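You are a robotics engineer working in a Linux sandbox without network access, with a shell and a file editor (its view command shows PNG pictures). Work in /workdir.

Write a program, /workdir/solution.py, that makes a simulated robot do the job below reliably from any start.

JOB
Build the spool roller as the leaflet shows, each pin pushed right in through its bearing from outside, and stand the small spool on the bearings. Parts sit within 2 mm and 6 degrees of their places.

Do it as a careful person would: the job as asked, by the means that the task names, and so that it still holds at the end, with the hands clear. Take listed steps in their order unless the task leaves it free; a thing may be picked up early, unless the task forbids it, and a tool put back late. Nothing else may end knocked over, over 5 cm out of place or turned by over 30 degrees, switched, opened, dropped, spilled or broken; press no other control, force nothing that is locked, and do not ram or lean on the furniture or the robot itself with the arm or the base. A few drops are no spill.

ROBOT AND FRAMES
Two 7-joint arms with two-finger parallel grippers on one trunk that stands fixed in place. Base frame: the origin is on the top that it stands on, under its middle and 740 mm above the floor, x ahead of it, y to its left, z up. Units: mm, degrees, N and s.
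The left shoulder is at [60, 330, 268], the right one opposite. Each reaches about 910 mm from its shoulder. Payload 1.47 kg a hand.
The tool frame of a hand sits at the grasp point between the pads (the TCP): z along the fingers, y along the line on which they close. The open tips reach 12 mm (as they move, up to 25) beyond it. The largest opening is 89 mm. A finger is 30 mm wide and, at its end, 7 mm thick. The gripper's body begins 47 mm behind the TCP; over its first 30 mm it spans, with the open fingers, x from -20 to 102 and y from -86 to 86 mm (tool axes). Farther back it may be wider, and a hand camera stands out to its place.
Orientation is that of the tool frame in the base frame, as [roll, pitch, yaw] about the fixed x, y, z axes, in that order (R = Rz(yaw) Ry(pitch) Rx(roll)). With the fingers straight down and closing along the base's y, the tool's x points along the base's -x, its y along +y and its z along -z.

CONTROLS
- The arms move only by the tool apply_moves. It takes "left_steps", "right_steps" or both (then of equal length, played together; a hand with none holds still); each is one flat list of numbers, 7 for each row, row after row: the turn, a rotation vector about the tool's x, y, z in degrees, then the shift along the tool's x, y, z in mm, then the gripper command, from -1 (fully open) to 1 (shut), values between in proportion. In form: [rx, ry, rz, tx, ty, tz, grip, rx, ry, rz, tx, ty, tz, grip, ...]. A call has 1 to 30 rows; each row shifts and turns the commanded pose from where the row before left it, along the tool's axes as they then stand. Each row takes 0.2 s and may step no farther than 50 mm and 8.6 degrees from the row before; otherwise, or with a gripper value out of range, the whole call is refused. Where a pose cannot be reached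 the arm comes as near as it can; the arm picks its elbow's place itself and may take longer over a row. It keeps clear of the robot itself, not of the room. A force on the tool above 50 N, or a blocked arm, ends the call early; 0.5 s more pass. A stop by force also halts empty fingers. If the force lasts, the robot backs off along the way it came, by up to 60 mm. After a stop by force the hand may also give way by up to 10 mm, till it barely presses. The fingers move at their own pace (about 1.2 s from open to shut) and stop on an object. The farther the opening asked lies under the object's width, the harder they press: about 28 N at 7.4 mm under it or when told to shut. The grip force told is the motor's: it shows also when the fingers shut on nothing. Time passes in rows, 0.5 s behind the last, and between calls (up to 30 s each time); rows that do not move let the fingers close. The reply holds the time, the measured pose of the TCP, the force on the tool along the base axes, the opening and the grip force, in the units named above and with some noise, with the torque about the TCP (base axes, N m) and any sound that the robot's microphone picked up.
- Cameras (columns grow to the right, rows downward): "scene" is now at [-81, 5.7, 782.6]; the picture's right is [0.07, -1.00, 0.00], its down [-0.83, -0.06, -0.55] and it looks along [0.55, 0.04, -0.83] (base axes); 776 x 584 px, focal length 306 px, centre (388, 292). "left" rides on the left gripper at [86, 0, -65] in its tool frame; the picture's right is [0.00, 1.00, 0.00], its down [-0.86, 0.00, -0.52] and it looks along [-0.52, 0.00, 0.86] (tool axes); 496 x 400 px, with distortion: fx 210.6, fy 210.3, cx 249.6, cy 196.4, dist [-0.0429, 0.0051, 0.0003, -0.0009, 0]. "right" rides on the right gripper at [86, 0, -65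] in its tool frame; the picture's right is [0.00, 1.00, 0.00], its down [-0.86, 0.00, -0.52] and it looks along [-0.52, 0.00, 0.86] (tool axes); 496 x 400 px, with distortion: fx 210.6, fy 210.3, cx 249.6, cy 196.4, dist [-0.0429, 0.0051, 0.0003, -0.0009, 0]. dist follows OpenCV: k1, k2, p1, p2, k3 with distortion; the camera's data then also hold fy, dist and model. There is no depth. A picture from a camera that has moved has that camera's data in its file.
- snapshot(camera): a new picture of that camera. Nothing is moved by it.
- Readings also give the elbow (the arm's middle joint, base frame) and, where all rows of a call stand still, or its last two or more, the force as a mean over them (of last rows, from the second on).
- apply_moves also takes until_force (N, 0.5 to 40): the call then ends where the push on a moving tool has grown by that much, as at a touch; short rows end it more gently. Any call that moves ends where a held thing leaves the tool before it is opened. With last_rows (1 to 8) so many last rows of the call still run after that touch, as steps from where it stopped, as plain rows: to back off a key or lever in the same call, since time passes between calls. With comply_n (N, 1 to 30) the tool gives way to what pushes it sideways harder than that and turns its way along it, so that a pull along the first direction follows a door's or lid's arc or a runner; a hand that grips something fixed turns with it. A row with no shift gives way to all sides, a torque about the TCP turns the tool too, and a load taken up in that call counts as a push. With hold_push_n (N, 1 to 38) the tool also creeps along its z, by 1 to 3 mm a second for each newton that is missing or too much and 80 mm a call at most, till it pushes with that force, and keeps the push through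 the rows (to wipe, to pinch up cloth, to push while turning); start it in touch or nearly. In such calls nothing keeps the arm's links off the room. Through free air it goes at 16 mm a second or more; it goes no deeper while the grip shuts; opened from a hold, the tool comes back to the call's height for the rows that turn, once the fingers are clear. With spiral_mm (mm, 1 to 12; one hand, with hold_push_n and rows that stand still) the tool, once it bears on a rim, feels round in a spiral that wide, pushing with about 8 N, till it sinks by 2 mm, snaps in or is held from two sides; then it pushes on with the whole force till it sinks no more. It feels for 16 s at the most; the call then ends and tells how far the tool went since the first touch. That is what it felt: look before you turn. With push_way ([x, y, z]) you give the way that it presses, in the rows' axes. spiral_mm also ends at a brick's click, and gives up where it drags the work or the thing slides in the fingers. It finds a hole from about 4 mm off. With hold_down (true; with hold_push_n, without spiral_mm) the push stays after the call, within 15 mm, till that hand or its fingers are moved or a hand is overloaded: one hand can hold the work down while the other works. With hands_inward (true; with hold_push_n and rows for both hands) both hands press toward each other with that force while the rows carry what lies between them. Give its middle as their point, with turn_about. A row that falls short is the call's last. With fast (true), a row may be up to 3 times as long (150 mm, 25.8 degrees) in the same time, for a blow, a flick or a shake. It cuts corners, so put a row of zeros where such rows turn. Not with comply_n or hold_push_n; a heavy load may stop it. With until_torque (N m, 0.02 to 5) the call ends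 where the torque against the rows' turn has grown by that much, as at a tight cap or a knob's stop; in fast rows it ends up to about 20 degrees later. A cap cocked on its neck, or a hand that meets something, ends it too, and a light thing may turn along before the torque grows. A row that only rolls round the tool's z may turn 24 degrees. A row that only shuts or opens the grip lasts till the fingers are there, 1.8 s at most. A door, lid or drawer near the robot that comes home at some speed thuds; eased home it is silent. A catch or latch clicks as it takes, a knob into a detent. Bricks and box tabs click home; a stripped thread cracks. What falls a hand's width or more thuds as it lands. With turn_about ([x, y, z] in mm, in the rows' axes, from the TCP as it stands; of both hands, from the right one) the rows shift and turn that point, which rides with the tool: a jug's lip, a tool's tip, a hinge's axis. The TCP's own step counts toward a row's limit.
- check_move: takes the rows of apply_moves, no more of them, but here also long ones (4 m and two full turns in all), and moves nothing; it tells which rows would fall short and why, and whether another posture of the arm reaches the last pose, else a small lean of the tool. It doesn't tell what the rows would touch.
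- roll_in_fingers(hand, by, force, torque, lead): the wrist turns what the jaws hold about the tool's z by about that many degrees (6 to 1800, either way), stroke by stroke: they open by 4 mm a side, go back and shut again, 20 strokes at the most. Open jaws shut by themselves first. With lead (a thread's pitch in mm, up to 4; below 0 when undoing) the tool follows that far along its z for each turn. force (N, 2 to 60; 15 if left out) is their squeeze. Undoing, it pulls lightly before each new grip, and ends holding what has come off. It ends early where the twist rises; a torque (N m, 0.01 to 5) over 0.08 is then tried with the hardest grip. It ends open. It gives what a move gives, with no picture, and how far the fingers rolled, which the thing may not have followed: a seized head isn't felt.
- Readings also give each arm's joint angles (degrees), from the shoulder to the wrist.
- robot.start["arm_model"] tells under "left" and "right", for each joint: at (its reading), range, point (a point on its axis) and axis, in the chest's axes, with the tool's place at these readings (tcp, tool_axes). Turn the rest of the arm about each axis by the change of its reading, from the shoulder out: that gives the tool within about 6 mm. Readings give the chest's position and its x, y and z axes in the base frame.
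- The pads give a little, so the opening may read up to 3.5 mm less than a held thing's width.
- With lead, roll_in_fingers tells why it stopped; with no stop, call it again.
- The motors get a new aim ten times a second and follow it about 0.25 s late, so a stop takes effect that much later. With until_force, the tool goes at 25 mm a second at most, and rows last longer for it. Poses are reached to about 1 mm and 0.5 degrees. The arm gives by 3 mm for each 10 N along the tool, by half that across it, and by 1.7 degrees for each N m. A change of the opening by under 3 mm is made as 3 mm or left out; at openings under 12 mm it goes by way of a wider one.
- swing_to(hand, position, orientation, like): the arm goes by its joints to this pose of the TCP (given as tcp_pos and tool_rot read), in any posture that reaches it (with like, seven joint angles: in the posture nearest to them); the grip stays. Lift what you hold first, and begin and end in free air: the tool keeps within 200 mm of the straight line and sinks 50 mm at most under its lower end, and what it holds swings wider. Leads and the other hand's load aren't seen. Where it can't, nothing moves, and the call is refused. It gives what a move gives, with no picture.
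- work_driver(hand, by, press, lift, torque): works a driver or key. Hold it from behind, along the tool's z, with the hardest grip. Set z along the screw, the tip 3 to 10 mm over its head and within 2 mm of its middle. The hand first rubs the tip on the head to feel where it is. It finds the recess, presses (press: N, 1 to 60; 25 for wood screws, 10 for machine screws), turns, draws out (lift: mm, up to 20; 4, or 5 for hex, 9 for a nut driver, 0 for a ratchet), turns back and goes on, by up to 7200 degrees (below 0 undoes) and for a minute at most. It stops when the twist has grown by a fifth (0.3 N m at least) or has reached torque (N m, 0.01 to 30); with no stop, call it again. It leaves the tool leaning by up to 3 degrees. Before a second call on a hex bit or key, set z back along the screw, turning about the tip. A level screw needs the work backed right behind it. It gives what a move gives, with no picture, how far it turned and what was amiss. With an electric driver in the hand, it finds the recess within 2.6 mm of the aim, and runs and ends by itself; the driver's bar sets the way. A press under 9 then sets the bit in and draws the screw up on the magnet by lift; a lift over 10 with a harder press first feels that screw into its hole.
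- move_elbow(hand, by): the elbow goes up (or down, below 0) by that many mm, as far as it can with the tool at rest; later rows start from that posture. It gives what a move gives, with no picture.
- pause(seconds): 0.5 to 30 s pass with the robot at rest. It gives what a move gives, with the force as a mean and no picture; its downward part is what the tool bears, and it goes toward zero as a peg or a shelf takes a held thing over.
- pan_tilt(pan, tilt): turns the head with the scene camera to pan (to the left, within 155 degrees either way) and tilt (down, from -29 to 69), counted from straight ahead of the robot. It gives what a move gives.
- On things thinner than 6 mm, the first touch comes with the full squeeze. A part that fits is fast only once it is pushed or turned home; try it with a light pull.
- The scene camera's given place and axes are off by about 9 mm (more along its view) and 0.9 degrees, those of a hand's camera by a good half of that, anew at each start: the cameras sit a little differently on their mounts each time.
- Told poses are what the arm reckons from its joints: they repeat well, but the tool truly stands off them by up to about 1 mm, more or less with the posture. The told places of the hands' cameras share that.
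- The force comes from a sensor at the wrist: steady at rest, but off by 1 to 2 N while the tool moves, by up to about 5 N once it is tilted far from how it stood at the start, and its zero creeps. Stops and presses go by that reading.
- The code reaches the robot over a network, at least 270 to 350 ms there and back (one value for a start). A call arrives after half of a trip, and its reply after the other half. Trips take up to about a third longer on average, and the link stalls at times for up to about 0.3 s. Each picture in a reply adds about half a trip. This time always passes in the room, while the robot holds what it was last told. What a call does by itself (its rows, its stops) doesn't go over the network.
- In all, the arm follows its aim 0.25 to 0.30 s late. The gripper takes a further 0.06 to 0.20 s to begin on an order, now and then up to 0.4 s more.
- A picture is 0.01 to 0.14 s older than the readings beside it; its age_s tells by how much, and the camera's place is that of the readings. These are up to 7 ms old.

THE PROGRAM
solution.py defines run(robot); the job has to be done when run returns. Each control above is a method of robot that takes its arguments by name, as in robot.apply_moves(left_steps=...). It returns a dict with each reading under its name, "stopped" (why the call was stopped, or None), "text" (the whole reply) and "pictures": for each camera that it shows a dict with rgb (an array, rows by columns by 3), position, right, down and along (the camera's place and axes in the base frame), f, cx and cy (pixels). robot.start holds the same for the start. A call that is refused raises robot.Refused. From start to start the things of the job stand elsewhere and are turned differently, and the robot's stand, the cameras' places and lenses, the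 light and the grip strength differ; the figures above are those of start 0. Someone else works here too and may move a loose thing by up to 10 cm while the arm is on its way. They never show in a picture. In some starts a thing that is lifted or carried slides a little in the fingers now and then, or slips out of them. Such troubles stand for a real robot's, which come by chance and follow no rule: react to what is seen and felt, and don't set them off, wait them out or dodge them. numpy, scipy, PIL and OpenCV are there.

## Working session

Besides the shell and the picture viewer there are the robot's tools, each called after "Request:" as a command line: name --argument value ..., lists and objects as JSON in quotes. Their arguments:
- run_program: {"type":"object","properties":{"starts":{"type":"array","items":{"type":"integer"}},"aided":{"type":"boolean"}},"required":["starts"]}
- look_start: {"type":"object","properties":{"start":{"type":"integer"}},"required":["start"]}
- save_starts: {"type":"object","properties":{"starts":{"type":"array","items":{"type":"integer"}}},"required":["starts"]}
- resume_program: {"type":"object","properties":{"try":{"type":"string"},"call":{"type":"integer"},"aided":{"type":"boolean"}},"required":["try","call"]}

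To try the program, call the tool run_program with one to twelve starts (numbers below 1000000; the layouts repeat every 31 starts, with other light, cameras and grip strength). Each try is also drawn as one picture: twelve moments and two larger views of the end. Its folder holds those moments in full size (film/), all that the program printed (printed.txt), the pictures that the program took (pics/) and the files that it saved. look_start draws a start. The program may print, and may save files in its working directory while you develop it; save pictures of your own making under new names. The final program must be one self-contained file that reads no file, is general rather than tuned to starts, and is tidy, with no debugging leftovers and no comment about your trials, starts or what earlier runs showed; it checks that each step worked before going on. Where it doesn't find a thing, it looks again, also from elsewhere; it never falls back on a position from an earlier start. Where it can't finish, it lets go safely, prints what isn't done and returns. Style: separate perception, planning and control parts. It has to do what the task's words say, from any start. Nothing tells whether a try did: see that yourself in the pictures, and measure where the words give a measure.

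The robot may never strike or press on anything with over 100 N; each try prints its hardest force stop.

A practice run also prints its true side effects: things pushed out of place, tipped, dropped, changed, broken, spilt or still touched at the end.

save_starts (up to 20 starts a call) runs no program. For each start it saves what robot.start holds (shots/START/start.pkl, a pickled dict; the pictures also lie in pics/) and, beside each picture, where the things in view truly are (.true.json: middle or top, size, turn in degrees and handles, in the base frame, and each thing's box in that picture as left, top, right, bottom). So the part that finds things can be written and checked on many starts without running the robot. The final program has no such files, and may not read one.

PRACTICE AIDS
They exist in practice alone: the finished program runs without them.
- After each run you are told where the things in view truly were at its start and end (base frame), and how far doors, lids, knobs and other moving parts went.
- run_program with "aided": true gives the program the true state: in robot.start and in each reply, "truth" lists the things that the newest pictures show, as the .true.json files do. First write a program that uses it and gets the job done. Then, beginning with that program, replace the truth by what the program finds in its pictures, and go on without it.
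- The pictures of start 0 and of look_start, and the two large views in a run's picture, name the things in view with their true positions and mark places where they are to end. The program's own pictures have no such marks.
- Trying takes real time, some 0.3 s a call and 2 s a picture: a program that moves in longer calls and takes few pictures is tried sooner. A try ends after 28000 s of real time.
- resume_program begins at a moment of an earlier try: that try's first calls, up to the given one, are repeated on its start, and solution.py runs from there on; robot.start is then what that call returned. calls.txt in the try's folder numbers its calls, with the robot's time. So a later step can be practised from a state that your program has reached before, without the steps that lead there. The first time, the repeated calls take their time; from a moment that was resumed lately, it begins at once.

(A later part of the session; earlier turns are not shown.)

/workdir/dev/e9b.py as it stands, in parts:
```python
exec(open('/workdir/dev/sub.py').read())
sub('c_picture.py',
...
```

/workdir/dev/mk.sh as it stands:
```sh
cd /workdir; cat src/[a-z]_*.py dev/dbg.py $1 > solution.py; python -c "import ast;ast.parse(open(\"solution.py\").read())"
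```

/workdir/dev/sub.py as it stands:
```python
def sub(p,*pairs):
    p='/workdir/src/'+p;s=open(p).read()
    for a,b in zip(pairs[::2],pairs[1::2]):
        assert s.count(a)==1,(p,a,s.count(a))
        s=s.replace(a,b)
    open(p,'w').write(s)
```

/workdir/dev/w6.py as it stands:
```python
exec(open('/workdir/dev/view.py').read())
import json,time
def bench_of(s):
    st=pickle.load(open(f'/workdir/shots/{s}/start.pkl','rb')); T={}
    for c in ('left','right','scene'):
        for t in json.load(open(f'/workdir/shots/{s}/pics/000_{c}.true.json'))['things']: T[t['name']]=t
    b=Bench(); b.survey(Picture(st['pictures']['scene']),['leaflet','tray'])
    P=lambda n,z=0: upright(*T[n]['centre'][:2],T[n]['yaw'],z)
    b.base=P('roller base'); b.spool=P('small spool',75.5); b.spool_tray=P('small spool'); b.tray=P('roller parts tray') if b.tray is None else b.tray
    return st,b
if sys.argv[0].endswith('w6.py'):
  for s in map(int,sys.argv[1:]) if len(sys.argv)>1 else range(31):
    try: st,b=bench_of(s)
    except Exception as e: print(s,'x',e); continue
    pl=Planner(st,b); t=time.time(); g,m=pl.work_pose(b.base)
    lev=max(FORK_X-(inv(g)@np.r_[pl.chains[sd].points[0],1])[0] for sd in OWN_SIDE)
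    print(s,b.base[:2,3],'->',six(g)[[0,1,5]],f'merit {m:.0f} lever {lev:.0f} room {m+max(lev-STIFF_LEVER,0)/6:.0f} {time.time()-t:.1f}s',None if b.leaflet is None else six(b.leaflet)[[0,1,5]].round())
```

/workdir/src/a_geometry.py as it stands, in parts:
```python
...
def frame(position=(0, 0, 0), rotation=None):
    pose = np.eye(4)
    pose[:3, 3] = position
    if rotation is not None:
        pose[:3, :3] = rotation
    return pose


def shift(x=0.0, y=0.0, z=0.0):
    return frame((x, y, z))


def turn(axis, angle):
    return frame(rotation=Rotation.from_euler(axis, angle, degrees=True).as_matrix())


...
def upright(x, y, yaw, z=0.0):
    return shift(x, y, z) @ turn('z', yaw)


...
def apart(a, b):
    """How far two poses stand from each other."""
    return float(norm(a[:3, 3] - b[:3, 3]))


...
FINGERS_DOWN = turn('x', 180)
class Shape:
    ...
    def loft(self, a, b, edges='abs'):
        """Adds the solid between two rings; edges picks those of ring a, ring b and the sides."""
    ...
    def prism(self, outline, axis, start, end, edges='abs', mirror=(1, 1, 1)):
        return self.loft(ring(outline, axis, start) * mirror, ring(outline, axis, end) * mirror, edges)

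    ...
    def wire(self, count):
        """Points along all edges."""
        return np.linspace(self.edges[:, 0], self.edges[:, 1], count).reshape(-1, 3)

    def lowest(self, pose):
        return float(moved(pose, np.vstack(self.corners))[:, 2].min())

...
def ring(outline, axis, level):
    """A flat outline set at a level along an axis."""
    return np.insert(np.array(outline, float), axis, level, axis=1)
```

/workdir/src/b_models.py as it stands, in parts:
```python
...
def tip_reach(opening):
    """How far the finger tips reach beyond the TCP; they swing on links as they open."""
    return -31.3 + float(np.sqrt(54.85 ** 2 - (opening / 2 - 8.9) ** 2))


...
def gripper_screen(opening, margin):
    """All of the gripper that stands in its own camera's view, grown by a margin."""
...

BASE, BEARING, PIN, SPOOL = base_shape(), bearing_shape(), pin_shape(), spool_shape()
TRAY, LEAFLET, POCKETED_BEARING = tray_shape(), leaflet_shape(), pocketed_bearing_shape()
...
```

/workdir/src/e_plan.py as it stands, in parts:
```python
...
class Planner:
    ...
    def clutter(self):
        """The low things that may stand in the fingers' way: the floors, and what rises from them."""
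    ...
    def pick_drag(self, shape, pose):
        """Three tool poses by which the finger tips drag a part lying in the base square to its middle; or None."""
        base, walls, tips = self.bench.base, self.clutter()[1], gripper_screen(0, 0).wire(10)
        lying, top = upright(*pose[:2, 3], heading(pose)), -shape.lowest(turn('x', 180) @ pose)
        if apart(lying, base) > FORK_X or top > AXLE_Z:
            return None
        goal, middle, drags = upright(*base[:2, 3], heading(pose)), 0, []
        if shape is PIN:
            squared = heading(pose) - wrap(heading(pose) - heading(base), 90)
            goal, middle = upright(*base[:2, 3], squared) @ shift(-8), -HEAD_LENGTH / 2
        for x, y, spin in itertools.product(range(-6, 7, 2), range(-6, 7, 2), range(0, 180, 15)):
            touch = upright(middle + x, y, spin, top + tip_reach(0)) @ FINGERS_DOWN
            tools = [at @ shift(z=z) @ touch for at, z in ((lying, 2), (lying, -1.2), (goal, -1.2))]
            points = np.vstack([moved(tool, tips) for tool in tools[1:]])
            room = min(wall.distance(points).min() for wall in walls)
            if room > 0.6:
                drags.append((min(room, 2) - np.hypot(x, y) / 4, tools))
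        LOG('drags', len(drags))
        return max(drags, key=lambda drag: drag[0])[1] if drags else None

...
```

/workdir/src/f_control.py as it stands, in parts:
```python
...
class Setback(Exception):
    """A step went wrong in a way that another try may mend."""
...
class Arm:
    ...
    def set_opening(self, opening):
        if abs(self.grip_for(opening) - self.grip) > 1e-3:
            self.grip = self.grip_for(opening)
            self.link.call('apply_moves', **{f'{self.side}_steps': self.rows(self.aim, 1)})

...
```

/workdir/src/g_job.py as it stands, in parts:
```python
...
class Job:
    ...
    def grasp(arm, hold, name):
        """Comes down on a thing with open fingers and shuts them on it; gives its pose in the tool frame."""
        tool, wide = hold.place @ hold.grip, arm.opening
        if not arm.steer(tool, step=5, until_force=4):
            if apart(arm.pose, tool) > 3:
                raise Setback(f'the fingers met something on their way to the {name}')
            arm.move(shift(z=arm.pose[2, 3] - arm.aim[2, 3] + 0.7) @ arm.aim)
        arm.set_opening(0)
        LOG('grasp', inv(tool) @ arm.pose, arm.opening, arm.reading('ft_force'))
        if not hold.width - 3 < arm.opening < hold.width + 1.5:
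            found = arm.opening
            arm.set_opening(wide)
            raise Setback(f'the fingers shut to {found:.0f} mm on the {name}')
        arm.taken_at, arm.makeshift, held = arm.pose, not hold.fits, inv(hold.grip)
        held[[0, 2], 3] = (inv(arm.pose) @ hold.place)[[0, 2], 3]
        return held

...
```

```bash
cd /workdir && cat src/g_job.py | tail -n +341
```

```text
    def move_base(self, goal, twists):
        """Takes the base by its tabs, carries it to the goal's place and turns it there by one of the angles."""
        bench, ways = self.bench, list(itertools.product(twists, both_ways(BASE_GRIP)))

        def path(angle, grip):
            there = upright(*goal[:2, 3], heading(bench.base), bench.base[2, 3] + 2)
            return ([shift(z=55) @ bench.base @ grip, bench.base @ grip]
                    + [there @ turn('z', angle * share) @ grip for share in np.linspace(0, 1, 5)])

        paths = [path(*way) for way in ways]
        free_first = sorted(('right', 'left'), key=lambda side: self.arms[side].load is not None)
        arm = self.pilot.alone(self.arms[self.planner.best_side(paths, 82, free_first)[0]])
        if arm.load is not None:
            self.put_down(arm)
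        angle, grip = ways[self.pilot.go(arm, paths, 82)]
        arm.set_opening(82)
        self.check_base(arm, 10)
        above, _, *stations = path(angle, grip)
        arm.move(above)
        self.grasp(arm, Hold(bench.base, grip, BASE_GRIP_WIDTH), 'base')
        try:
            arm.lift(2)
            for station in stations[::2]:
                if not arm.move(station, step=10, until_force=8):
                    raise Setback('the base met something')
            arm.lift(-2)
        finally:
            bench.base = arm.pose @ inv(grip)
            arm.set_opening(82)
        arm.lift(55)

    # The bearings ---------------------------------------------------------------------

    def fetch_bearing(self):
        """Takes a bearing, a stray one first; gives the arm that holds it."""
        self.view_tray()
        if len(self.bench.placed(BEARINGS)) < len(FORKS):
            return self.fetch_stray(BEARINGS, bearing_holds, OWN_SIDE)
        with self.taking(BEARINGS, min(self.bench.stock[BEARINGS])) as rough:
            paths = [[shift(z=height) @ place @ BEARING_GRIP for height in (50, 0)] for place in both_ways(rough)]
            arm = self.pilot.alone(self.arms[self.planner.best_side(paths, 22)[0]])
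            rough = both_ways(rough)[self.pilot.go(arm, paths, 22)]
            arm.set_opening(22)
            arm.move(shift(z=22) @ rough @ BEARING_GRIP, step=10, until_force=5)
            bearing = measure_pocketed_bearing(arm.look(), rough)
            if bearing is None:
                raise Setback('the bearing is not where it was')
            arm.load = BEARING, self.grasp(arm, Hold(bearing, BEARING_GRIP, BEARING_WIDTH), 'bearing')
        arm.lift(55, step=12)
        return arm

    def fit_bearing(self, fork):
        """Lowers a bearing into a fork's slot as far as the fingers allow, and lets it drop onto its seat."""
        arm, bench = self.holder() or self.fetch_bearing(), self.bench
        grip, entry = inv(arm.load[1]), CHEEK_TOP + BEARING_RADIUS - AXLE_Z
        stride, least_depth = (0.8, 1.5) if arm.opening > 2 * BEARING_WIDTH else (0.5, 6)

        def over(height, aside=0.0):
            return bench.base @ seat @ shift(0, aside, height) @ grip

        seats = both_ways(bearing_seat(fork))[::-fork[0]]
        paths = [[shift(z=height) @ bench.base @ seat @ grip for height in (50, 5)] for seat in seats]
        seat = seats[self.pilot.go(arm, paths, arm.opening)]
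        self.check_base(arm, 10)
        for aside in stride * np.array([0, 1, -1, 2, -2, 3, -3]):
            arm.steer(over(entry + 9), step=10, until_force=4)
            self.check_base(arm, 6)
            arm.steer(over(entry + 5, aside), step=2, until_force=4)
            arm.steer(over(entry + 1.5, aside), step=2, until_force=4)
            arm.steer(over(3, aside), step=2.5, until_force=3)
            LOG('bearing in', aside, inv(bench.base @ seat) @ arm.pose @ inv(grip))
            if arm.pose[2, 3] < over(entry - least_depth)[2, 3]:
                break
        else:
            arm.makeshift = True
            raise Setback('the bearing does not go into its slot')
        arm.move(shift(z=arm.pose[2, 3] - arm.aim[2, 3] + 0.7) @ arm.aim)
        bench.lost_at = over(0)[:3, 3]
        arm.release(arm.opening + 7)
        arm.lift(40)

    # The pins -------------------------------------------------------------------------

    def fit_next_pin(self):
        """Has a hand fit a pin on its own side of the base, or turns the base round where none can."""
        bench = self.bench
        vacant = {side: [fork for fork in FORKS if fork[1] == OWN_SIDE[side] and fork not in bench.pins]
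                  for side in OWN_SIDE}
        arm = self.holder() or self.fetch_pin([side for side in vacant if vacant[side]])
        if arm is None or not vacant[arm.side]:
            self.move_base(bench.base, (180, -180))
        else:
            self.fit_pin(arm, vacant[arm.side][0])

    def fetch_pin(self, wanted):
        """Takes a pin, a stray one first; gives the arm that holds it, or None where no wanted arm gets at one."""
        self.view_tray()
        if len(self.bench.placed(PINS)) < len(FORKS):
            return self.fetch_stray(PINS, pin_holds, wanted)
        side, index = self.planner.pick_pin(self.bench.stock[PINS], wanted)
        if side not in wanted:
            return None
        arm = self.pilot.alone(self.arms[side])
        with self.taking(PINS, index) as rough:
            self.pilot.go(arm, [[shift(z=height) @ rough @ PIN_GRIP for height in (65, 0)]], 30)
            arm.set_opening(30)
            arm.move(shift(z=24) @ rough @ PIN_GRIP, step=10, until_force=5)
            pin = racked_pin(arm.look(), rough)
            if pin is None:
                raise Setback('the pin is not where it was')
            arm.load = PIN, self.grasp(arm, Hold(pin, PIN_GRIP, HEAD_WIDTH), 'pin')
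        arm.lift(70, step=12)
        return arm

    def fit_pin(self, arm, fork):
        """Starts the held pin in its hole, takes the fingers behind its head and presses it home."""
        ready = self.bench.base @ pin_seat(fork) @ shift(-32) @ inv(arm.load[1])
        self.pilot.go(arm, [[shift(z=50) @ ready, ready]], 30)
        self.check_base(arm, 10)
        with self.backed(arm, fork) as standout:
            to_go = self.start_pin(arm, fork, standout)
            pin = arm.aim @ arm.load[1]
            self.bench.lost_at = pin[:3, 3]
            arm.release(26)
            arm.move(pin @ shift(-19) @ PIN_GRIP, step=8)
            arm.set_opening(0)
            self.press_pin(arm, fork, standout, max(to_go, 13), 25)

    def press_again(self, fork):
        self.allow(8, 'a pin does not go right in')
        if self.holder():
            self.put_down(self.holder())
        arm = self.pilot.alone(self.arms['left' if fork[1] == OWN_SIDE['left'] else 'right'])
        to_go = self.bench.pins[fork]
        ready = press_pose(self.bench.base, fork, HEAD_LENGTH + to_go + 6, PRESS_LEAN)
        self.pilot.go(arm, [[shift(z=50) @ ready, ready]], arm.opening)
        arm.set_opening(0)
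        self.check_base(arm, 10)
        with self.backed(arm, fork) as standout:
            if not arm.move(ready, step=8, until_force=4):
                raise Setback('the fingers met something behind the pin')
            self.press_pin(arm, fork, standout, to_go, 44)

    @contextmanager
    def backed(self, arm, fork):
        """Has the other hand back the base in line with a fork's pin; both hands draw back afterwards.

        Yields a function that tells, from both hands' poses, how far a point stands out of the fork."""
        bench, helper, opposite = self.bench, self.pilot.other(arm), (fork[0], -fork[1])
        head = HEAD_LENGTH + max(bench.pins[opposite], 0) if opposite in bench.pins else 0
        ready, against = (press_pose(bench.base, opposite, head + gap, BACKING_LEAN) for gap in (6, -0.5))
        outward = bench.base[:3, 1] * fork[1]
        self.pilot.go(helper, [[shift(z=50) @ ready, ready]], helper.opening)
        helper.set_opening(0)
        if not helper.move(ready, step=8, until_force=4):
            raise Setback('the backing fingers met something')
        helper.steer(against, step=2)

        def standout(point):
            return (point - helper.pose @ PRESS_EDGE)[:3, 3] @ outward - 2 * FORK_FACE_Y - head

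        try:
            yield standout
        finally:
            if arm.load is not None and standout(arm.pose @ arm.load[1]) < PIN_STARTED:
                arm.release(26)
            back = {arm: 30 if arm.load is not None and arm.pose[2, 3] < 70 else 7, helper: -7}
            move_together({hand: shift(*outward * way) @ hand.pose for hand, way in back.items()}, 8)
            move_together({hand: shift(z=55) @ hand.aim for hand in back}, 4)

    def start_pin(self, arm, fork, standout):
        """Feeds the pin through the outer cheek until it meets the tight fit; tells how far it has still to go."""
        def at(to_go, aside=0.0, up=0.0):
            return self.bench.base @ pin_seat(fork) @ shift(-to_go, aside, up + 0.6) @ inv(arm.load[1])

        if not arm.move(at(32), step=8, until_force=4):
            raise Setback('the pin met something beside the base')
        for aside, up in (0, 0), (0, 1.4), (0, -1.6), (1.5, 0), (-1.5, 0):
            arm.load = PIN, measure_held_pin(self.check_base(arm, 8), arm.load[1])
            arm.steer(at(28.5, aside, up), step=2)
            arm.steer(at(25.5, aside, up), step=2)
            arm.steer(at(4, aside, up), step=2.5, until_force=5)
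            LOG('pin in', aside, up, standout(arm.pose @ arm.load[1]), inv(at(0)) @ arm.pose,
                self.bench.base[:3, :3].T @ arm.reading('ft_force'))
            if standout(arm.pose @ arm.load[1]) < PIN_STARTED:
                arm.move(shift(*(arm.pose - arm.aim)[:3, 3]) @ arm.aim @ shift(2))
                return standout(arm.pose @ arm.load[1])
            arm.move(at(32), step=5)
        arm.makeshift = True
        raise Setback('the pin does not go into its hole')

    def press_pin(self, arm, fork, standout, to_go, least_force):
        """Both hands close in along the pin, each kept on its line, until it is home or the robot stops them."""
        base, helper, before = self.bench.base, self.pilot.other(arm), np.inf
        arm.move(press_pose(base, fork, HEAD_LENGTH + to_go + 4, PRESS_LEAN), step=5, until_force=6)
        for _ in range(40):
            force = max(norm(hand.reading('ft_force')) for hand in (arm, helper))
            left_over = standout(arm.pose @ PRESS_EDGE) - HEAD_LENGTH
            LOG('press', force, left_over, *[(inv(base) @ hand.pose @ PRESS_EDGE)[:3, 3].round(1) for hand in (arm, helper)], *[(base[:3, :3].T @ hand.reading('ft_force')).round() for hand in (arm, helper)])
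            if left_over < -6:
                raise Setback('the fingers are not on the pin')
            if force > least_force and before - 0.4 < left_over < -0.3:
                return
            before, stride, goals = left_over, np.clip(0.2 * (FORCE_LIMIT - force) - 0.3, 0.8, 3), {}
            for hand, side in (arm, fork[1]), (helper, -fork[1]):
                x, _, z = (inv(base) @ hand.pose @ PRESS_EDGE)[:3, 3]
                rise = 0.7 * (AXLE_Z - z) + 0.15 * hand.reading('ft_force')[2]
                goals[hand] = shift(*base[:3, :3] @ (0.5 * (fork[0] * FORK_X - x), -side * stride, rise)) @ hand.aim
            if not move_together(goals, 1):
                return

    # The spool ------------------------------------------------------------------------

    def raise_spool(self):
        """Looks how a spool that has left its place lies; where it has fallen over, stands it up on the table."""
        bench, among = self.bench, self.planner.obstacles(spool=False)
        self.allow(4, 'the spool cannot be stood up again')
        yaw = 70 * self.tries['the spool cannot be stood up again']
        pictures = self.look_from([[view_pose(bench.spool[:2, 3], yaw + way + aside, 190) for aside in (0, 40, -40)]
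                                   for way in (0, 180)])
        spool = measure_fallen_spool(pictures, bench.spool) if pictures else None
        if spool is None:
            bench.unsure.add('spool')
            raise Setback('the spool is not seen well')
        bench.spool = spool
        if stands(spool):
            return
        pick = self.planner.pick_hold(hub_holds(spool), dict(zip(self.pilot.busy_first(), (3, 0))), [], among)
        if pick is None:
            raise Setback('the fingers have no room at the spool')
        side, hold, opening = pick
        arm, tool = self.pilot.alone(self.arms[side]), hold.place @ hold.grip
        self.pilot.go(arm, [[tool @ shift(z=-60), tool]], opening, among)
        arm.set_opening(opening)
        arm.load = SPOOL, self.grasp(arm, hold, 'spool')
        arm.lift(90, step=10)
        self.put_down(arm)

    def fetch_spool(self):
        """Takes the spool by its flanges; gives the arm that holds it."""
        bench, grips, among = self.bench, both_ways(SPOOL_GRIP), self.planner.obstacles(spool=False)
        for _ in range(4):
            if not stands(bench.spool):
                self.raise_spool()
            thought = bench.spool
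            paths = [[shift(z=height) @ thought @ grip for height in (100, 0)] for grip in grips]
            side, _ = self.planner.best_side(paths, FULL_OPENING, self.pilot.busy_first(), among)
            arm = self.pilot.alone(self.arms[side])
            grip = grips[self.pilot.go(arm, paths, FULL_OPENING, among)]
            arm.set_opening(FULL_OPENING)
            spool = SPOOL_KIND.locate(arm.look(), thought, [(LEAFLET, bench.leaflet)])
            if spool is None:
                self.survey(['spool'])
                self.raise_spool()
                continue
            bench.spool = spool
            if apart(spool, thought) < 8 and abs(wrap(heading(spool) - heading(thought))) < 8:
                break
        else:
            raise Setback('the spool is not seen well')
        if not arm.move(shift(z=60) @ spool @ grip, until_force=5):
            raise Setback('the fingers met something above the spool')
        arm.load = SPOOL, self.grasp(arm, Hold(spool, grip, SPOOL_WIDTH), 'spool')
        arm.lift(max(SPOOL_SEATED_Z + 45 - spool[2, 3], 30), step=10)
        return arm

    def stand_spool(self):
        """Lowers the spool between the tabs onto the bearings, and checks how it stands."""
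        self.allow(6, 'the spool does not come to stand on the bearings')
        arm, bench = self.holder() or self.fetch_spool(), self.bench
        near = np.copysign(100, (inv(bench.base) @ arm.pose)[1, 3])
        ways = [(aside, upright(0, 0, angle, SPOOL_SEATED_Z)) for aside in (near, -near) for angle in (0, 180)]
        paths = [[bench.base @ shift(0, y, z) @ seat @ SPOOL_GRIP for y, z in ((aside, 45), (0, 45), (0, 0))]
                 for aside, seat in ways]
        aside, seat = ways[self.pilot.go(self.pilot.alone(arm), paths, arm.opening)]
        picture = self.check_base(arm, 25)
        held = measure_spool(picture, picture.tool @ arm.load[1], held=True)
        if held is None:
            arm.makeshift = True
            raise Setback('the spool does not sit in the fingers as it was taken')
        arm.load = SPOOL, inv(picture.tool) @ held
        seated = bench.base @ seat @ FINGERS_DOWN @ shift(*-arm.load[1][:3, 3])
        arm.lift((seated - arm.pose)[2, 3] + 45, step=10)
        if not (arm.move(shift(z=45) @ seated, step=15, until_force=5)
                and arm.steer(shift(z=22) @ seated, step=5, until_force=3)):
            raise Setback('the spool met something above the roller')
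        arm.steer(shift(z=-5) @ seated, step=2.5, until_force=3)
        LOG('spool down', inv(seated) @ arm.pose, arm.reading('ft_force'))
        if apart(arm.pose, seated) > 4:
            arm.lift(45, step=10)
            raise Setback('the spool does not come down onto the bearings')
        arm.release(70)
        bench.spool = bench.base @ seat
        arm.lift(80, step=15)
        arm.move(shift(*0.7 * aside * bench.base[:3, 1]) @ arm.aim)
        self.check_spool(arm.look(), seat)

    def check_spool(self, picture, seat):
        bench = self.bench
        spool = measure_spool(picture, bench.spool, held=False)
        if spool is None:
            bench.unsure.add('spool')
            raise Setback('the spool is not where it was stood')
        bench.spool = spool
        bench.see_base(picture)
        off = inv(bench.base @ seat) @ spool
        LOG('spool', off)
        if norm(off[:3, 3]) > 2.5 or off[1, 1] < np.cos(np.radians(4)):
            raise Setback('the spool does not sit right')
        self.done = True


def run(robot):
    Job(robot).run()
```

```bash
cd /workdir && cat src/a_geometry.py && cat src/f_control.py
```

```text
"""Builds the spool roller: four bearings into the forks, four pins through them, the spool on top.

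Parts of this file: geometry, part models, perception, planning, control, the job.
Lengths are mm, angles degrees, forces N; a pose is a 4 x 4 matrix in the robot's base frame.
"""
import itertools
from collections import Counter, namedtuple
from contextlib import contextmanager, suppress
from functools import cached_property

import cv2
import numpy as np
from numpy.linalg import inv, norm
from scipy.spatial.transform import Rotation


# ======================================================================================
# Geometry
# ======================================================================================

def frame(position=(0, 0, 0), rotation=None):
    pose = np.eye(4)
    pose[:3, 3] = position
    if rotation is not None:
        pose[:3, :3] = rotation
    return pose


def shift(x=0.0, y=0.0, z=0.0):
    return frame((x, y, z))


def turn(axis, angle):
    return frame(rotation=Rotation.from_euler(axis, angle, degrees=True).as_matrix())


def twist(six):
    """The pose given by a shift and a rotation vector."""
    return frame(six[:3], Rotation.from_rotvec(six[3:], degrees=True).as_matrix())


def rotation_vector(pose):
    return Rotation.from_matrix(pose[:3, :3]).as_rotvec(degrees=True)


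def upright(x, y, yaw, z=0.0):
    return shift(x, y, z) @ turn('z', yaw)


def heading(pose):
    return float(np.degrees(np.arctan2(pose[1, 0], pose[0, 0])))


def wrap(angle, period=360.0):
    return (angle + period / 2) % period - period / 2


def moved(pose, points):
    return np.asarray(points, float) @ pose[:3, :3].T + pose[:3, 3]


def apart(a, b):
    """How far two poses stand from each other."""
    return float(norm(a[:3, 3] - b[:3, 3]))


def unit(vectors):
    return vectors / np.maximum(norm(vectors, axis=-1, keepdims=True), 1e-9)


FINGERS_DOWN = turn('x', 180)


class Shape:
    """A union of convex solids, with the edges by which it is recognised in a picture."""

    def __init__(self):
        self.normals, self.offsets, self.first_plane = np.zeros((0, 3)), np.zeros(0), []
        self.edges, self.corners = np.zeros((0, 4, 3)), []

    def loft(self, a, b, edges='abs'):
        """Adds the solid between two rings; edges picks those of ring a, ring b and the sides."""
        middle = (a.mean(0) + b.mean(0)) / 2
        next_a, next_b = np.roll(a, -1, 0), np.roll(b, -1, 0)

        def outward(normal, point):
            return unit(normal) * np.sign(((point - middle) * normal).sum(-1, keepdims=True))

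        sides = outward(np.cross(next_b - a, b - next_a), (a + b) / 2)
        cap_a = outward(np.cross(a - a.mean(0), next_a - a.mean(0)).sum(0), a[0])
        cap_b = outward(np.cross(b - b.mean(0), next_b - b.mean(0)).sum(0), b[0])
        self.first_plane.append(len(self.normals))
        self.normals = np.vstack([self.normals, cap_a, cap_b, sides])
        self.offsets = np.r_[self.offsets, cap_a @ a[0], cap_b @ b[0], (sides * a).sum(1)]
        self.corners.append(np.vstack([a, b]))
        kinds = {'a': (a, next_a, cap_a, sides), 'b': (b, next_b, cap_b, sides),
                 's': (a, b, np.roll(sides, 1, 0), sides)}
        for kind in edges:
            self.edges = np.vstack([self.edges, np.stack(np.broadcast_arrays(*kinds[kind]), 1)])
        return self

    def prism(self, outline, axis, start, end, edges='abs', mirror=(1, 1, 1)):
        return self.loft(ring(outline, axis, start) * mirror, ring(outline, axis, end) * mirror, edges)

    def box(self, xs, ys, zs, edges='abs'):
        return self.prism(rectangle(xs, ys), 2, zs[0], zs[1], edges)

    def mark(self, loop, normal):
        """Adds a closed line on a face, such as the rim of a hole."""
        line = np.broadcast_arrays(loop, np.roll(loop, -1, 0), np.array(normal, float), np.zeros(3))
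        self.edges = np.vstack([self.edges, np.stack(line, 1)])
        return self

    def wire(self, count):
        """Points along all edges."""
        return np.linspace(self.edges[:, 0], self.edges[:, 1], count).reshape(-1, 3)

    def lowest(self, pose):
        return float(moved(pose, np.vstack(self.corners))[:, 2].min())

    def hides(self, eye, points):
        """Which points the shape hides from the eye."""
        rate = (points - eye) @ self.normals.T
        reach = (self.offsets - 0.12 - self.normals @ eye) / np.where(abs(rate) < 1e-9, 1e-9, rate)
        enter = np.maximum.reduceat(np.where(rate < 0, reach, -1e9), self.first_plane, axis=1)
        leave = np.minimum.reduceat(np.where(rate >= 0, reach, 1e9), self.first_plane, axis=1)
        return ((enter < leave) & (enter < 1) & (leave > 0)).any(1)

    def edge_points(self, eye, spacing, outline_only=False):
        """Points on the edges that the eye sees, and the edges' directions there."""
        a, b, face0, face1 = self.edges.transpose(1, 0, 2)
        front0, front1 = ((eye - a) * face0).sum(1) > 0, ((eye - a) * face1).sum(1) > 0
        crease = front0 & front1 & ((face0 * face1).sum(1) < 0.8)
        used = np.flatnonzero((front0 != front1) | crease)
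        counts = np.maximum(1, np.round(norm(b - a, axis=1)[used] / spacing)).astype(int)
        index = np.repeat(used, counts)
        share = np.concatenate([[]] + [(np.arange(n) + 0.5) / n for n in counts])
        points = a[index] + share[:, None] * (b - a)[index]
        outward = (face0 + face1)[index]
        if outline_only:
            sight = unit(points - eye)
            aside = unit(outward - sight * (outward * sight).sum(1, keepdims=True))
            seen = ~self.hides(eye, eye + 3 * (points + 0.5 * aside - eye))
        else:
            seen = ~self.hides(eye, points + 0.25 * outward)
        return points[seen], unit(b - a)[index][seen]


def arc(x, y, radius, start, end, count):
    angles = np.radians(np.linspace(start, end, count))
    return list(zip(x + radius * np.cos(angles), y + radius * np.sin(angles)))


def circle(x, y, radius, count, phase=0.0):
    return arc(x, y, radius, phase, phase + 360 - 360 / count, count)


def rectangle(xs, ys):
    return [(xs[0], ys[0]), (xs[1], ys[0]), (xs[1], ys[1]), (xs[0], ys[1])]


def ring(outline, axis, level):
    """A flat outline set at a level along an axis."""
    return np.insert(np.array(outline, float), axis, level, axis=1)




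# ======================================================================================
# Control
# ======================================================================================

MOST_GIVE = 1.3    # mm for each N; a hand farther off its aim than this explains has been given a new aim


class Setback(Exception):
    """A step went wrong in a way that another try may mend."""


class Refusal(Setback):
    """The robot turned a call down; nothing moved."""


class NoWay(Setback):
    """An arm can't get to where it is wanted."""


class Stuck(Exception):
    """The job can't be finished."""


class Link:
    """The robot's controls, and its latest readings."""

    def __init__(self, robot):
        self.robot, self.reply = robot, robot.start

    def call(self, control, **arguments):
        """Works a control; gives why it was stopped, or None."""
        try:
            self.reply = getattr(self.robot, control)(**arguments)
        except self.robot.Refused as refusal:
            raise Refusal(f'{control} was refused: {refusal}') from None
        return self.reply['stopped']

    def snapshot(self, camera):
        self.call('pause', seconds=0.5)
        return self.robot.snapshot(camera=camera)['pictures'][camera]


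class Arm:
    """One arm with its gripper and camera; it moves to poses given in the base frame."""

    def __init__(self, link, side):
        self.link, self.side = link, side
        self.aim, self.grip = self.pose, self.grip_for(self.opening)
        self.mount = None       # the camera's pose in the tool frame, once it has been measured
        self.load = None        # the held thing's shape, and its pose in the tool frame
        self.taken_at = None    # the tool's pose where it last took a thing
        self.makeshift = False  # whether that thing has to be put down and taken anew before it can be fitted

    def reading(self, name):
        return np.array(self.link.reply[f'{self.side}_{name}'], float)

    @property
    def pose(self):
        turned = Rotation.from_euler('xyz', self.reading('tool_rot'), degrees=True)
        return frame(self.reading('tcp_pos'), turned.as_matrix())

    @property
    def joints(self):
        return self.reading('joint angles')

    @property
    def opening(self):
        return float(self.reading('opening'))

    @property
    def lost_load(self):
        return self.load is not None and self.opening < 3

    def check_load(self):
        if self.lost_load:
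            raise Setback(f'the {self.side} hand has lost what it held')

    @staticmethod
    def grip_for(opening):
        return float(np.interp(opening, (0, 14.8, 21.9, 44.9, 66.8, 88.7), (1, 0.66, 0.5, 0, -0.5, -1)))

    def rows(self, goal, count):
        """The flat list of rows that leads straight from the aim to a pose."""
        way, swing = goal[:3, 3] - self.aim[:3, 3], rotation_vector(inv(self.aim) @ goal)
        stations = [shift(*way * share) @ self.aim @ twist(np.r_[0, 0, 0, swing * share])
                    for share in np.linspace(0, 1, count + 1)]
        return [float(value) for a, b in zip(stations, stations[1:])
                for value in (*swing / count, *(inv(a) @ b)[:3, 3], self.grip)]

    def move(self, goal, step=30.0, until_force=None):
        """Goes straight to a pose, a step each row; tells whether it got there without a touch."""
        start, way = self.aim, goal[:3, 3] - self.aim[:3, 3]
        count = int(np.clip(np.ceil(max(norm(way) / step, norm(rotation_vector(inv(start) @ goal)) / 7)), 1, 30))
        options = {} if until_force is None else {'until_force': until_force}
        stopped = self.link.call('apply_moves', **{f'{self.side}_steps': self.rows(goal, count)}, **options)
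        self.aim = goal
        if stopped and until_force and 'on the row' in stopped:
            self.aim = shift(*way * ((self.pose - goal)[:3, 3] @ way) / max(way @ way, 1e-9)) @ goal
        elif stopped or apart(self.pose, goal) > 5 + (until_force or 0):
            self.aim = self.pose
            raise Setback(f'the {self.side} hand did not get there: {stopped or "out of reach"}')
        self.check_load()
        return not stopped

    def steer(self, goal, **options):
        """A move that makes up for how far the tool now stands off its aim."""
        return self.move(goal @ inv(self.pose) @ self.aim, **options)

    def lift(self, height, **options):
        return self.move(shift(z=height) @ self.aim, **options)

    def swing(self, goal, joints):
        """Goes by the joints to a pose, in the posture nearest to the given one."""
        angles = Rotation.from_matrix(goal[:3, :3]).as_euler('xyz', degrees=True)
        stopped = self.link.call('swing_to', hand=self.side, position=goal[:3, 3].tolist(),
                                 orientation=angles.tolist(), like=joints.tolist())
        self.aim = goal
        if stopped or apart(self.pose, goal) > 5:
            self.aim = self.pose
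            raise Setback(f'the {self.side} arm did not swing through: {stopped or "out of reach"}')
        self.check_load()

    def set_opening(self, opening):
        if abs(self.grip_for(opening) - self.grip) > 1e-3:
            self.grip = self.grip_for(opening)
            self.link.call('apply_moves', **{f'{self.side}_steps': self.rows(self.aim, 1)})

    def release(self, opening):
        self.load, self.makeshift = None, False
        self.set_opening(opening)

    def look(self):
        data = self.link.snapshot(self.side)
        return Picture(data, self.pose, self.opening, CAMERA_MOUNT if self.mount is None else self.mount, self.load)


def move_together(goals, count):
    """Moves both arms at once and lets them settle so that the forces read true; tells whether they got there."""
    steps = {}
    for arm, goal in goals.items():
        steps[f'{arm.side}_steps'] = arm.rows(goal, count) + 2 * ([0.0] * 6 + [arm.grip])
        arm.aim = goal
    stopped = arm.link.call('apply_moves', **steps)
    for arm in goals:
        if stopped or apart(arm.pose, arm.aim) > 4 + MOST_GIVE * norm(arm.reading('ft_force')):
            arm.aim = arm.pose
    return not stopped


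class Pilot:
    """Takes the arms through free air, in the postures and by the routes that the planner finds."""

    def __init__(self, link, planner):
        self.planner = planner
        self.arms = {side: Arm(link, side) for side in OWN_SIDE}
        self.parked = set()

    def other(self, arm):
        return self.arms['left' if arm.side == 'right' else 'right']

    def busy_first(self):
        """Both sides, that of an arm at work first."""
        return sorted(('right', 'left'), key=lambda side: self.arms[side] in self.parked)

    def travel(self, arm, goal, joints):
        """Goes to a pose in a given posture; tells whether there was a way."""
        other = self.other(arm)
        route = self.planner.route(arm.side, arm.joints, joints, arm.opening, arm.load,
                                   [self.planner.body(other.side, other.joints[None], other.opening, other.load)])
        LOG('route', arm.side, goal, joints, np.array(route[:2]), 'room', route.room)
        if route.room <= 0:
            return False
        self.parked.discard(arm)
        if route.up:
            arm.lift(route.up)
        try:
            arm.swing(shift(z=route.down) @ goal, route.joints)
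        except Refusal:
            return False
        if route.down:
            arm.move(goal)
        return True

    def go(self, arm, paths, opening, among=None):
        """Goes to the start of the path that suits the arm best, the earlier ones preferred; gives its index."""
        merits, postures = self.planner.rate(arm.side, paths, opening, arm.load, among)
        costs = abs(postures[:, :, 0] - arm.joints)[..., :3].max(2) / 60 + np.arange(len(paths))[:, None] - merits
        choices = sorted(zip(*np.nonzero(merits > -3)), key=lambda choice: costs[choice])[:10]
        for choice in choices:
            costs[choice] -= self.planner.route(arm.side, arm.joints, postures[choice][0], arm.opening, arm.load).room
        for path, elbow in sorted(choices, key=lambda choice: costs[choice]):
            LOG('go', merits[path, elbow], choices.index((path, elbow)))
            self.make_way(self.other(arm), self.planner.body(arm.side, postures[path, elbow], opening, arm.load))
            if self.travel(arm, paths[path][0], postures[path, elbow, 0]):
                return int(path)
        raise NoWay(f'the {arm.side} arm finds no way to where it is needed')

    def make_way(self, arm, body):
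        """Parks a parked arm anew where the other one would come too near it."""
        if arm in self.parked and self.planner.room(arm.side, arm.joints, arm.opening, arm.load, body) < 20:
            self.parked.discard(arm)
            self.park(arm, [body])

    def park(self, arm, shunned=()):
        if arm not in self.parked:
            poses, blocks = self.planner.park_poses(arm.side, shunned)
            self.go(arm, [[pose] for pose in poses], FULL_OPENING, blocks)
            self.parked.add(arm)

    def calibrate(self, arm):
        """Measures where a hand's camera sits, from views of its fingers against different parts of the table."""
        self.alone(arm).set_opening(FULL_OPENING)
        pictures, views = [], [[pose] for pose in self.planner.finger_views(arm.side)]
        while arm.mount is None:
            if not views:
                raise Setback(f'the {arm.side} camera does not show the fingers well')
            del views[self.go(arm, views, FULL_OPENING)]
            pictures.append(arm.look())
            arm.mount = camera_mount(pictures)

    def alone(self, arm):
        """Gets the other arm out of this one's way."""
        self.park(self.other(arm))
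        return arm
```

```bash
cd /workdir && cp -r src bak/src_057 && cat dev/sub.py && cat dev/tight.py && cat dev/tight2.py && cat dev/inj3.py && cat dev/final.py && grep -n "gripper_screen" src/*.py
```

```text
def sub(p,*pairs):
    p='/workdir/src/'+p;s=open(p).read()
    for a,b in zip(pairs[::2],pairs[1::2]):
        assert s.count(a)==1,(p,a,s.count(a))
        s=s.replace(a,b)
    open(p,'w').write(s)
exec(open('/workdir/dev/w6.py').read().split("if sys.argv[0]")[0])
st,b=bench_of(9); b.base=upright(472,34,4); b.bearings=set(FORKS); b.pins={(-1,-1):0,(1,-1):0}
pl=Planner(st,b); rng=np.random.default_rng(1)
floors,walls=pl.clutter()
def free(shape,pose): 
    P=moved(pose,shape.wire(6)); return min(w.distance(P).min() for w in walls)>0.05
def sample(kind,part):
    z={PINS:7.5,BEARINGS:3.5}[part]; ax=np.eye(4) if part is PINS else turn('x',90)
    while True:
        if kind=='middle': P=b.base@upright(*rng.uniform(-22,22,2),rng.uniform(0,360),PLATE_TOP+z)@ax
        if kind=='leaflet':
            P=upright(rng.uniform(-200,200),0,rng.choice([0,180])+rng.normal()*25,z)@ax
            Q=moved(P,np.vstack(part.shape.corners)); P=b.leaflet@shift(y=-96.5-(Q[:,1]-Q[:,2]*0.56).max())@P
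        if kind=='rim':
            P=upright(rng.uniform(-100,100),0,rng.choice([0,180])+rng.normal()*25,z+TRAY_FLOOR)@ax
            Q=moved(P,np.vstack(part.shape.corners)); P=b.tray@shift(y=95.5-Q[:,1].max())@P
        if kind=='edge':
            P=upright(rng.uniform(-70,70),0,rng.choice([0,180])+rng.normal()*25,z)@ax
            Q=moved(P,np.vstack(part.shape.corners)); P=b.base@shift(y=43.5-Q[:,1].min())@P
        if free(part.shape,P): return P
def test(kind,part,n):
    out=''; t=time.time()
    for k in range(n):
        P=sample(kind,part); pick=pl.pick_hold((pin_holds if part is PINS else bearing_holds)(P),{'left':0,'right':0},[])
        if pick: out+='F' if pick[1].fits else 'c'; continue
        d=pl.pick_drag(part.shape,P); s=d or pl.pick_stroke(part.shape,P)
        if s is None: out+='-'; continue
        paths=[[shift(z=50)@p[0],*p] for p in zip(*map(both_ways,s))]
        out+=('d' if d else 's') if pl.best_side(paths,0)[1]>-3 else 'x'
    print(kind,part.name,out,f'{(time.time()-t)/n:.1f}s',flush=True)
if sys.argv[0].endswith('tight.py'):
    for kind in sys.argv[1:]:
        for part in PINS,BEARINGS: rng=np.random.default_rng(1); test(kind,part,24)
exec(open('/workdir/dev/tight.py').read().split("if sys.argv[0].endswith('tight.py')")[0])
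def best(part,P):
    H=(pin_holds if part is PINS else bearing_holds)(P); r=pl.rate_holds(H,4,[])
    if not r: return '  -  '
    s,h=max(r,key=lambda x:x[0]); tool=h.place@h.grip
    pts=moved(tool,gripper_screen(h.width+4,0).wire(14)); return f'{min(w.distance(pts).min() for w in walls):.1f}/{h.width:2.0f}'[:6]
if sys.argv[1]=='pin':
  for yaw in (0,10,20,45,90):
    print('pin yaw',yaw)
    for y in (0,1.5,3): print('  y',y,[best(PINS,b.base@upright(0,0,yaw)@upright(x,y,0,16.5)) for x in (-12,-9,-6,-3,0,3,6)])
else:
  for y in (0,1,2,3,5): print('bearing y',y,[best(BEARINGS,b.base@upright(x,y,rng.uniform(0,15),12.5)@turn('x',90)) for x in (-5,-3,-2,-1,0,1,2,3,5,8)])

# practice only: drops parts into the base's middle and at the leaflet's foot
def _inject():
    rng=np.random.default_rng(3); todo={'b':['middle','middle'],'p':['middle','leaflet','middle']}; last=[None]
    def drop(job,arm,where):
        b=job.bench; r=np.random.default_rng(int(abs(b.base[0,3])*100)%1000+len(todo['b'])+len(todo['p']))
        if where=='middle': spots=[b.base@upright(*r.uniform(-7,7,2),r.uniform(0,360),62) for _ in range(8)]
        else: spots=[b.leaflet@upright(r.uniform(-120,120),-88,r.choice([0,180]),45) for _ in range(12)]
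        tools=[s@(BEARING_GRIP if arm.load[0] is BEARING else shift(5)@PIN_GRIP) for s in spots]
        try: k=job.pilot.go(job.pilot.alone(arm),[[shift(z=30)@t,t] for t in tools],arm.opening)
        except NoWay: return
        arm.move(tools[k],step=10,until_force=4)
        arm.set_opening(arm.opening+7); arm.lift(20); arm.set_opening(0)
        print('Setback injected drop',where); arm.check_load()
    ob,op=Job.fit_bearing,Job.fit_pin
    def fb(self,fork):
        if todo['b'] and last[0]!=fork:
            last[0]=fork; drop(self,self.holder() or self.fetch_bearing(),todo['b'].pop())
        return ob(self,fork)
    def fp(self,arm,fork):
        if todo['p'] and last[0]!=('p',len(self.bench.pins)):
            last[0]=('p',len(self.bench.pins)); drop(self,arm,todo['p'].pop())
        return op(self,arm,fork)
    Job.fit_bearing,Job.fit_pin=fb,fp
    oa=Job.allow
    Job.allow=lambda self,most,reason: oa(self,{'too much went wrong':30,'the steps lead nowhere':70}.get(reason,most+4*('cannot get' in reason)),reason)
_inject()
import ast,glob,re,builtins,sys
text=''.join(open(f).read() for f in sorted(glob.glob('/workdir/src/[a-z]_*.py')))
lines=text.split('\n'); drop=set()
for node in ast.walk(ast.parse(text)):
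    if isinstance(node,ast.Expr) and isinstance(node.value,ast.Call) and getattr(node.value.func,'id','')=='LOG':
        drop|=set(range(node.lineno-1,node.end_lineno))
text='\n'.join(l for k,l in enumerate(lines) if k not in drop)
open('/workdir/solution.py','w').write(text)
tree=ast.parse(text)
for k,l in enumerate(text.split('\n')):
    if len(l)>120 or l!=l.rstrip(): print('long/ws',k+1,len(l))
loads={n.id for n in ast.walk(tree) if isinstance(n,ast.Name) and isinstance(n.ctx,ast.Load)}
attrs={n.attr for n in ast.walk(tree) if isinstance(n,ast.Attribute) and isinstance(n.ctx,ast.Load)}
for n in tree.body:
    names=[]
    if isinstance(n,(ast.FunctionDef,ast.ClassDef)): names=[n.name]
    elif isinstance(n,ast.Assign): names=[x.id for t in n.targets for x in ast.walk(t) if isinstance(x,ast.Name)]
    elif isinstance(n,(ast.Import,ast.ImportFrom)): names=[(a.asname or a.name) for a in n.names]
    for x in names:
        if x not in loads and x!='run': print('unused global',x)
    if isinstance(n,ast.ClassDef):
        for m in n.body:
            if isinstance(m,ast.FunctionDef) and m.name not in attrs and not m.name.startswith('__'): print('unused method',n.name,m.name)
for n in ast.walk(tree):
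    if isinstance(n,ast.Attribute) and isinstance(n.ctx,ast.Store) and n.attr not in attrs: print('unused attr',n.attr,n.lineno)
    if isinstance(n,ast.FunctionDef):
        ld={x.id for x in ast.walk(n) if isinstance(x,ast.Name) and isinstance(x.ctx,ast.Load)}
        st={x.id for x in ast.walk(n) if isinstance(x,ast.Name) and isinstance(x.ctx,ast.Store)}|{a.arg for a in n.args.args}
        for x in st-ld-{'_','self'}: print('unused local',n.name,x)
import symtable
defined=set(dir(builtins))|{s.get_name() for s in symtable.symtable(text,'s','exec').get_symbols() if s.is_assigned() or s.is_imported() or s.is_namespace()}
def walk(t):
    for s in t.get_symbols():
        if s.is_global() and s.is_referenced() and s.get_name() not in defined: print('undefined',t.get_name(),s.get_name())
    for c in t.get_children(): walk(c)
walk(symtable.symtable(text,'s','exec'))
print(len(text.split('\n')),'lines;',[w for w in ('LOG','truth','open(','pickle','debug','trial','start 0') if w in text])
src/b_models.py:98:def gripper_screen(opening, margin):
src/c_picture.py:74:        return [(gripper_screen(self.opening, margin), self.tool)] + load
src/e_plan.py:316:        fingers = {width: np.vstack([gripper_screen(opening, 0).wire(14) for opening in (width, width + play)])
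src/e_plan.py:351:        top, tips, strokes = -shape.lowest(turn('x', 180) @ pose), gripper_screen(0, 0).wire(10), []
src/e_plan.py:370:        base, walls, tips = self.bench.base, self.clutter()[1], gripper_screen(0, 0).wire(10)
```

```bash
cd /workdir && cat > /tmp/e.py <<'EOF'
exec(open('/workdir/dev/sub.py').read())
sub('b_models.py','''BASE, BEARING, PIN, SPOOL = ''','''def gripper_points(opening):
    """Points on the gripper for judging its room, with the steps on the fingers' backs filled in."""
    shape, tip = gripper_screen(opening, 0), tip_reach(opening)
    for side in (-1, 1):
        end, back = ([(x, side * (opening / 2 + y)) for x, y in ((-15, 7), (15, 7), (8, thick), (-8, thick))]
                     for thick in (7.1, 14))
        shape.loft(ring(end, 2, tip), ring(back, 2, tip - 8)).prism(back, 2, tip - 8, tip - 20)
    return shape.wire(12)


BASE, BEARING, PIN, SPOOL = ''')
sub('e_plan.py','np.vstack([gripper_screen(opening, 0).wire(14) for opening in (width, width + play)])','np.vstack([gripper_points(width), gripper_points(width + play)])',
 "top, tips, strokes = -shape.lowest(turn('x', 180) @ pose), gripper_screen(0, 0).wire(10), []","top, tips, strokes = -shape.lowest(turn('x', 180) @ pose), gripper_points(0), []",
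 "self.clutter()[1], gripper_screen(0, 0).wire(10)","self.clutter()[1], gripper_points(0)",
 """        for x, y, spin in itertools.product(range(-6, 7, 2), range(-6, 7, 2), range(0, 180, 15)):
            touch = upright(middle + x, y, spin, top + tip_reach(0)) @ FINGERS_DOWN
""","""        for x, y, spin in itertools.product(range(-12, 13, 2), range(-4, 5, 2), range(0, 180, 15)):
            touch = upright(middle, 0, spin, top + tip_reach(0)) @ shift(x, y) @ FINGERS_DOWN
""",
 "np.hypot(x, y) / 4, tools))","np.hypot(x / 2, y) / 4, tools))")
sub('g_job.py','''            if apart(arm.pose, tool) > 3:
                raise Setback(f'the fingers met something on their way to the {name}')
''','''            if apart(arm.pose, tool) > 3:
                arm.set_opening(wide - 3.5)    # frees fingers that are wedged by their backs
                raise Setback(f'the fingers met something on their way to the {name}')
''')
EOF
python /tmp/e.py && sed -i 's/gripper_screen(h.width+4,0).wire(14)/gripper_points(h.width+4)/' dev/tight2.py && sh dev/mk.sh && (python dev/tight2.py b; python dev/tight2.py pin) & sleep 3; cd /workdir; python dev/tight.py middle; wait
```

```text
middle pin dcdccddcdcddddcddddddddd 2.7s
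bearing y 0 ['  -  ', '  -  ', '  -  ', '0.6/22', '1.5/22', '0.6/22', '  -  ', '  -  ', '  -  ', '  -  ']
bearing y 1 ['  -  ', '  -  ', '  -  ', '0.9/22', '1.3/22', '0.9/22', '  -  ', '  -  ', '  -  ', '  -  ']
bearing y 2 ['  -  ', '  -  ', '0.3/22', '1.0/22', '1.0/22', '1.2/22', '0.3/22', '  -  ', '  -  ', '  -  ']
bearing y 3 ['  -  ', '  -  ', '  -  ', '0.4/22', '0.7/22', '0.9/22', '0.4/22', '  -  ', '  -  ', '  -  ']
bearing y 5 ['  -  ', '0.7/22', '1.2/22', '0.9/22', '  -  ', '0.6/22', '1.4/22', '0.4/22', '  -  ', '  -  ']
pin yaw 0
  y 0 ['4.7/ 8', '4.0/ 8', '1.0/15', '1.0/15', '1.0/15', '1.0/15', '1.0/15']
  y 1.5 ['3.2/ 8', '3.2/ 8', '1.0/ 8', '  -  ', '  -  ', '  -  ', '  -  ']
  y 3 ['1.7/ 8', '1.7/ 8', '1.0/ 8', '  -  ', '  -  ', '  -  ', '  -  ']
pin yaw 10
  y 0 ['2.7/ 8', '2.2/ 8', '0.7/ 8', '  -  ', '  -  ', '  -  ', '  -  ']
  y 1.5 ['1.3/ 8', '0.7/ 8', '0.7/ 8', '  -  ', '  -  ', '  -  ', '  -  ']
  y 3 ['  -  ', '  -  ', '  -  ', '  -  ', '  -  ', '  -  ', '  -  ']
pin yaw 20
  y 0 ['1.4/ 8', '0.4/ 8', '  -  ', '  -  ', '  -  ', '  -  ', '  -  ']
  y 1.5 ['0.9/ 8', '  -  ', '  -  ', '  -  ', '  -  ', '  -  ', '  -  ']
  y 3 ['  -  ', '  -  ', '  -  ', '  -  ', '  -  ', '  -  ', '  -  ']
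pin yaw 45
  y 0 ['1.3/ 8', '  -  ', '1.5/15', '0.8/15', '2.2/15', '  -  ', '1.5/15']
  y 1.5 ['  -  ', '0.5/15', '1.9/15', '1.2/15', '1.2/15', '0.5/15', '1.9/15']
  y 3 ['  -  ', '  -  ', '0.8/15', '0.5/15', '  -  ', '  -  ', '0.8/15']
pin yaw 90
  y 0 ['4.5/ 8', '3.5/15', '3.5/15', '3.5/15', '3.6/15', '1.5/15', '3.5/15']
  y 1.5 ['4.5/ 8', '2.0/15', '2.0/15', '2.0/15', '2.0/15', '1.5/15', '2.0/15']
  y 3 ['4.2/ 8', '1.5/ 8', '0.5/15', '0.5/15', '1.1/15', '0.5/15', '0.5/15']
middle bearing dddddccddddddddcdddddddd 5.0s
```

```bash
cd /workdir && cat > /tmp/e.py <<'EOF'
exec(open('/workdir/dev/sub.py').read())
sub('g_job.py','''        """Comes down on a thing with open fingers and shuts them on it; gives its pose in the tool frame."""
        tool, wide = hold.place @ hold.grip, arm.opening
''','''        """Comes down on a thing with open fingers and shuts them on it; gives its pose in the tool frame.

        After a miss the fingers stay a little narrower than they came, so that nothing is wedged on their backs."""
        tool, narrower = hold.place @ hold.grip, arm.opening - 3.5
''','''                arm.set_opening(wide - 3.5)    # frees fingers that are wedged by their backs
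''','''                arm.set_opening(narrower)
''','''            arm.set_opening(wide)
''','''            arm.set_opening(max(narrower, found + 3.5))
''')
EOF
python /tmp/e.py && sh dev/mk.sh dev/inj3.py && python dev/tight.py leaflet & cd /workdir; sleep 2; python dev/tight.py rim edge; wait
```

```text
rim pin cccccccccccccccccccccccc 0.8s
leaflet pin cccccccccccccccccccccccc 1.0s
rim bearing ccccccccc-cccccccccccccc 3.4s
leaflet bearing FFFFcFFcFFFcccccFFFFFcFF 3.4s
edge pin cccccccccFcccccccccccccc 0.9s
edge bearing FFFFFFFFFFFFFFFFFFFFFFFF 3.5s
```

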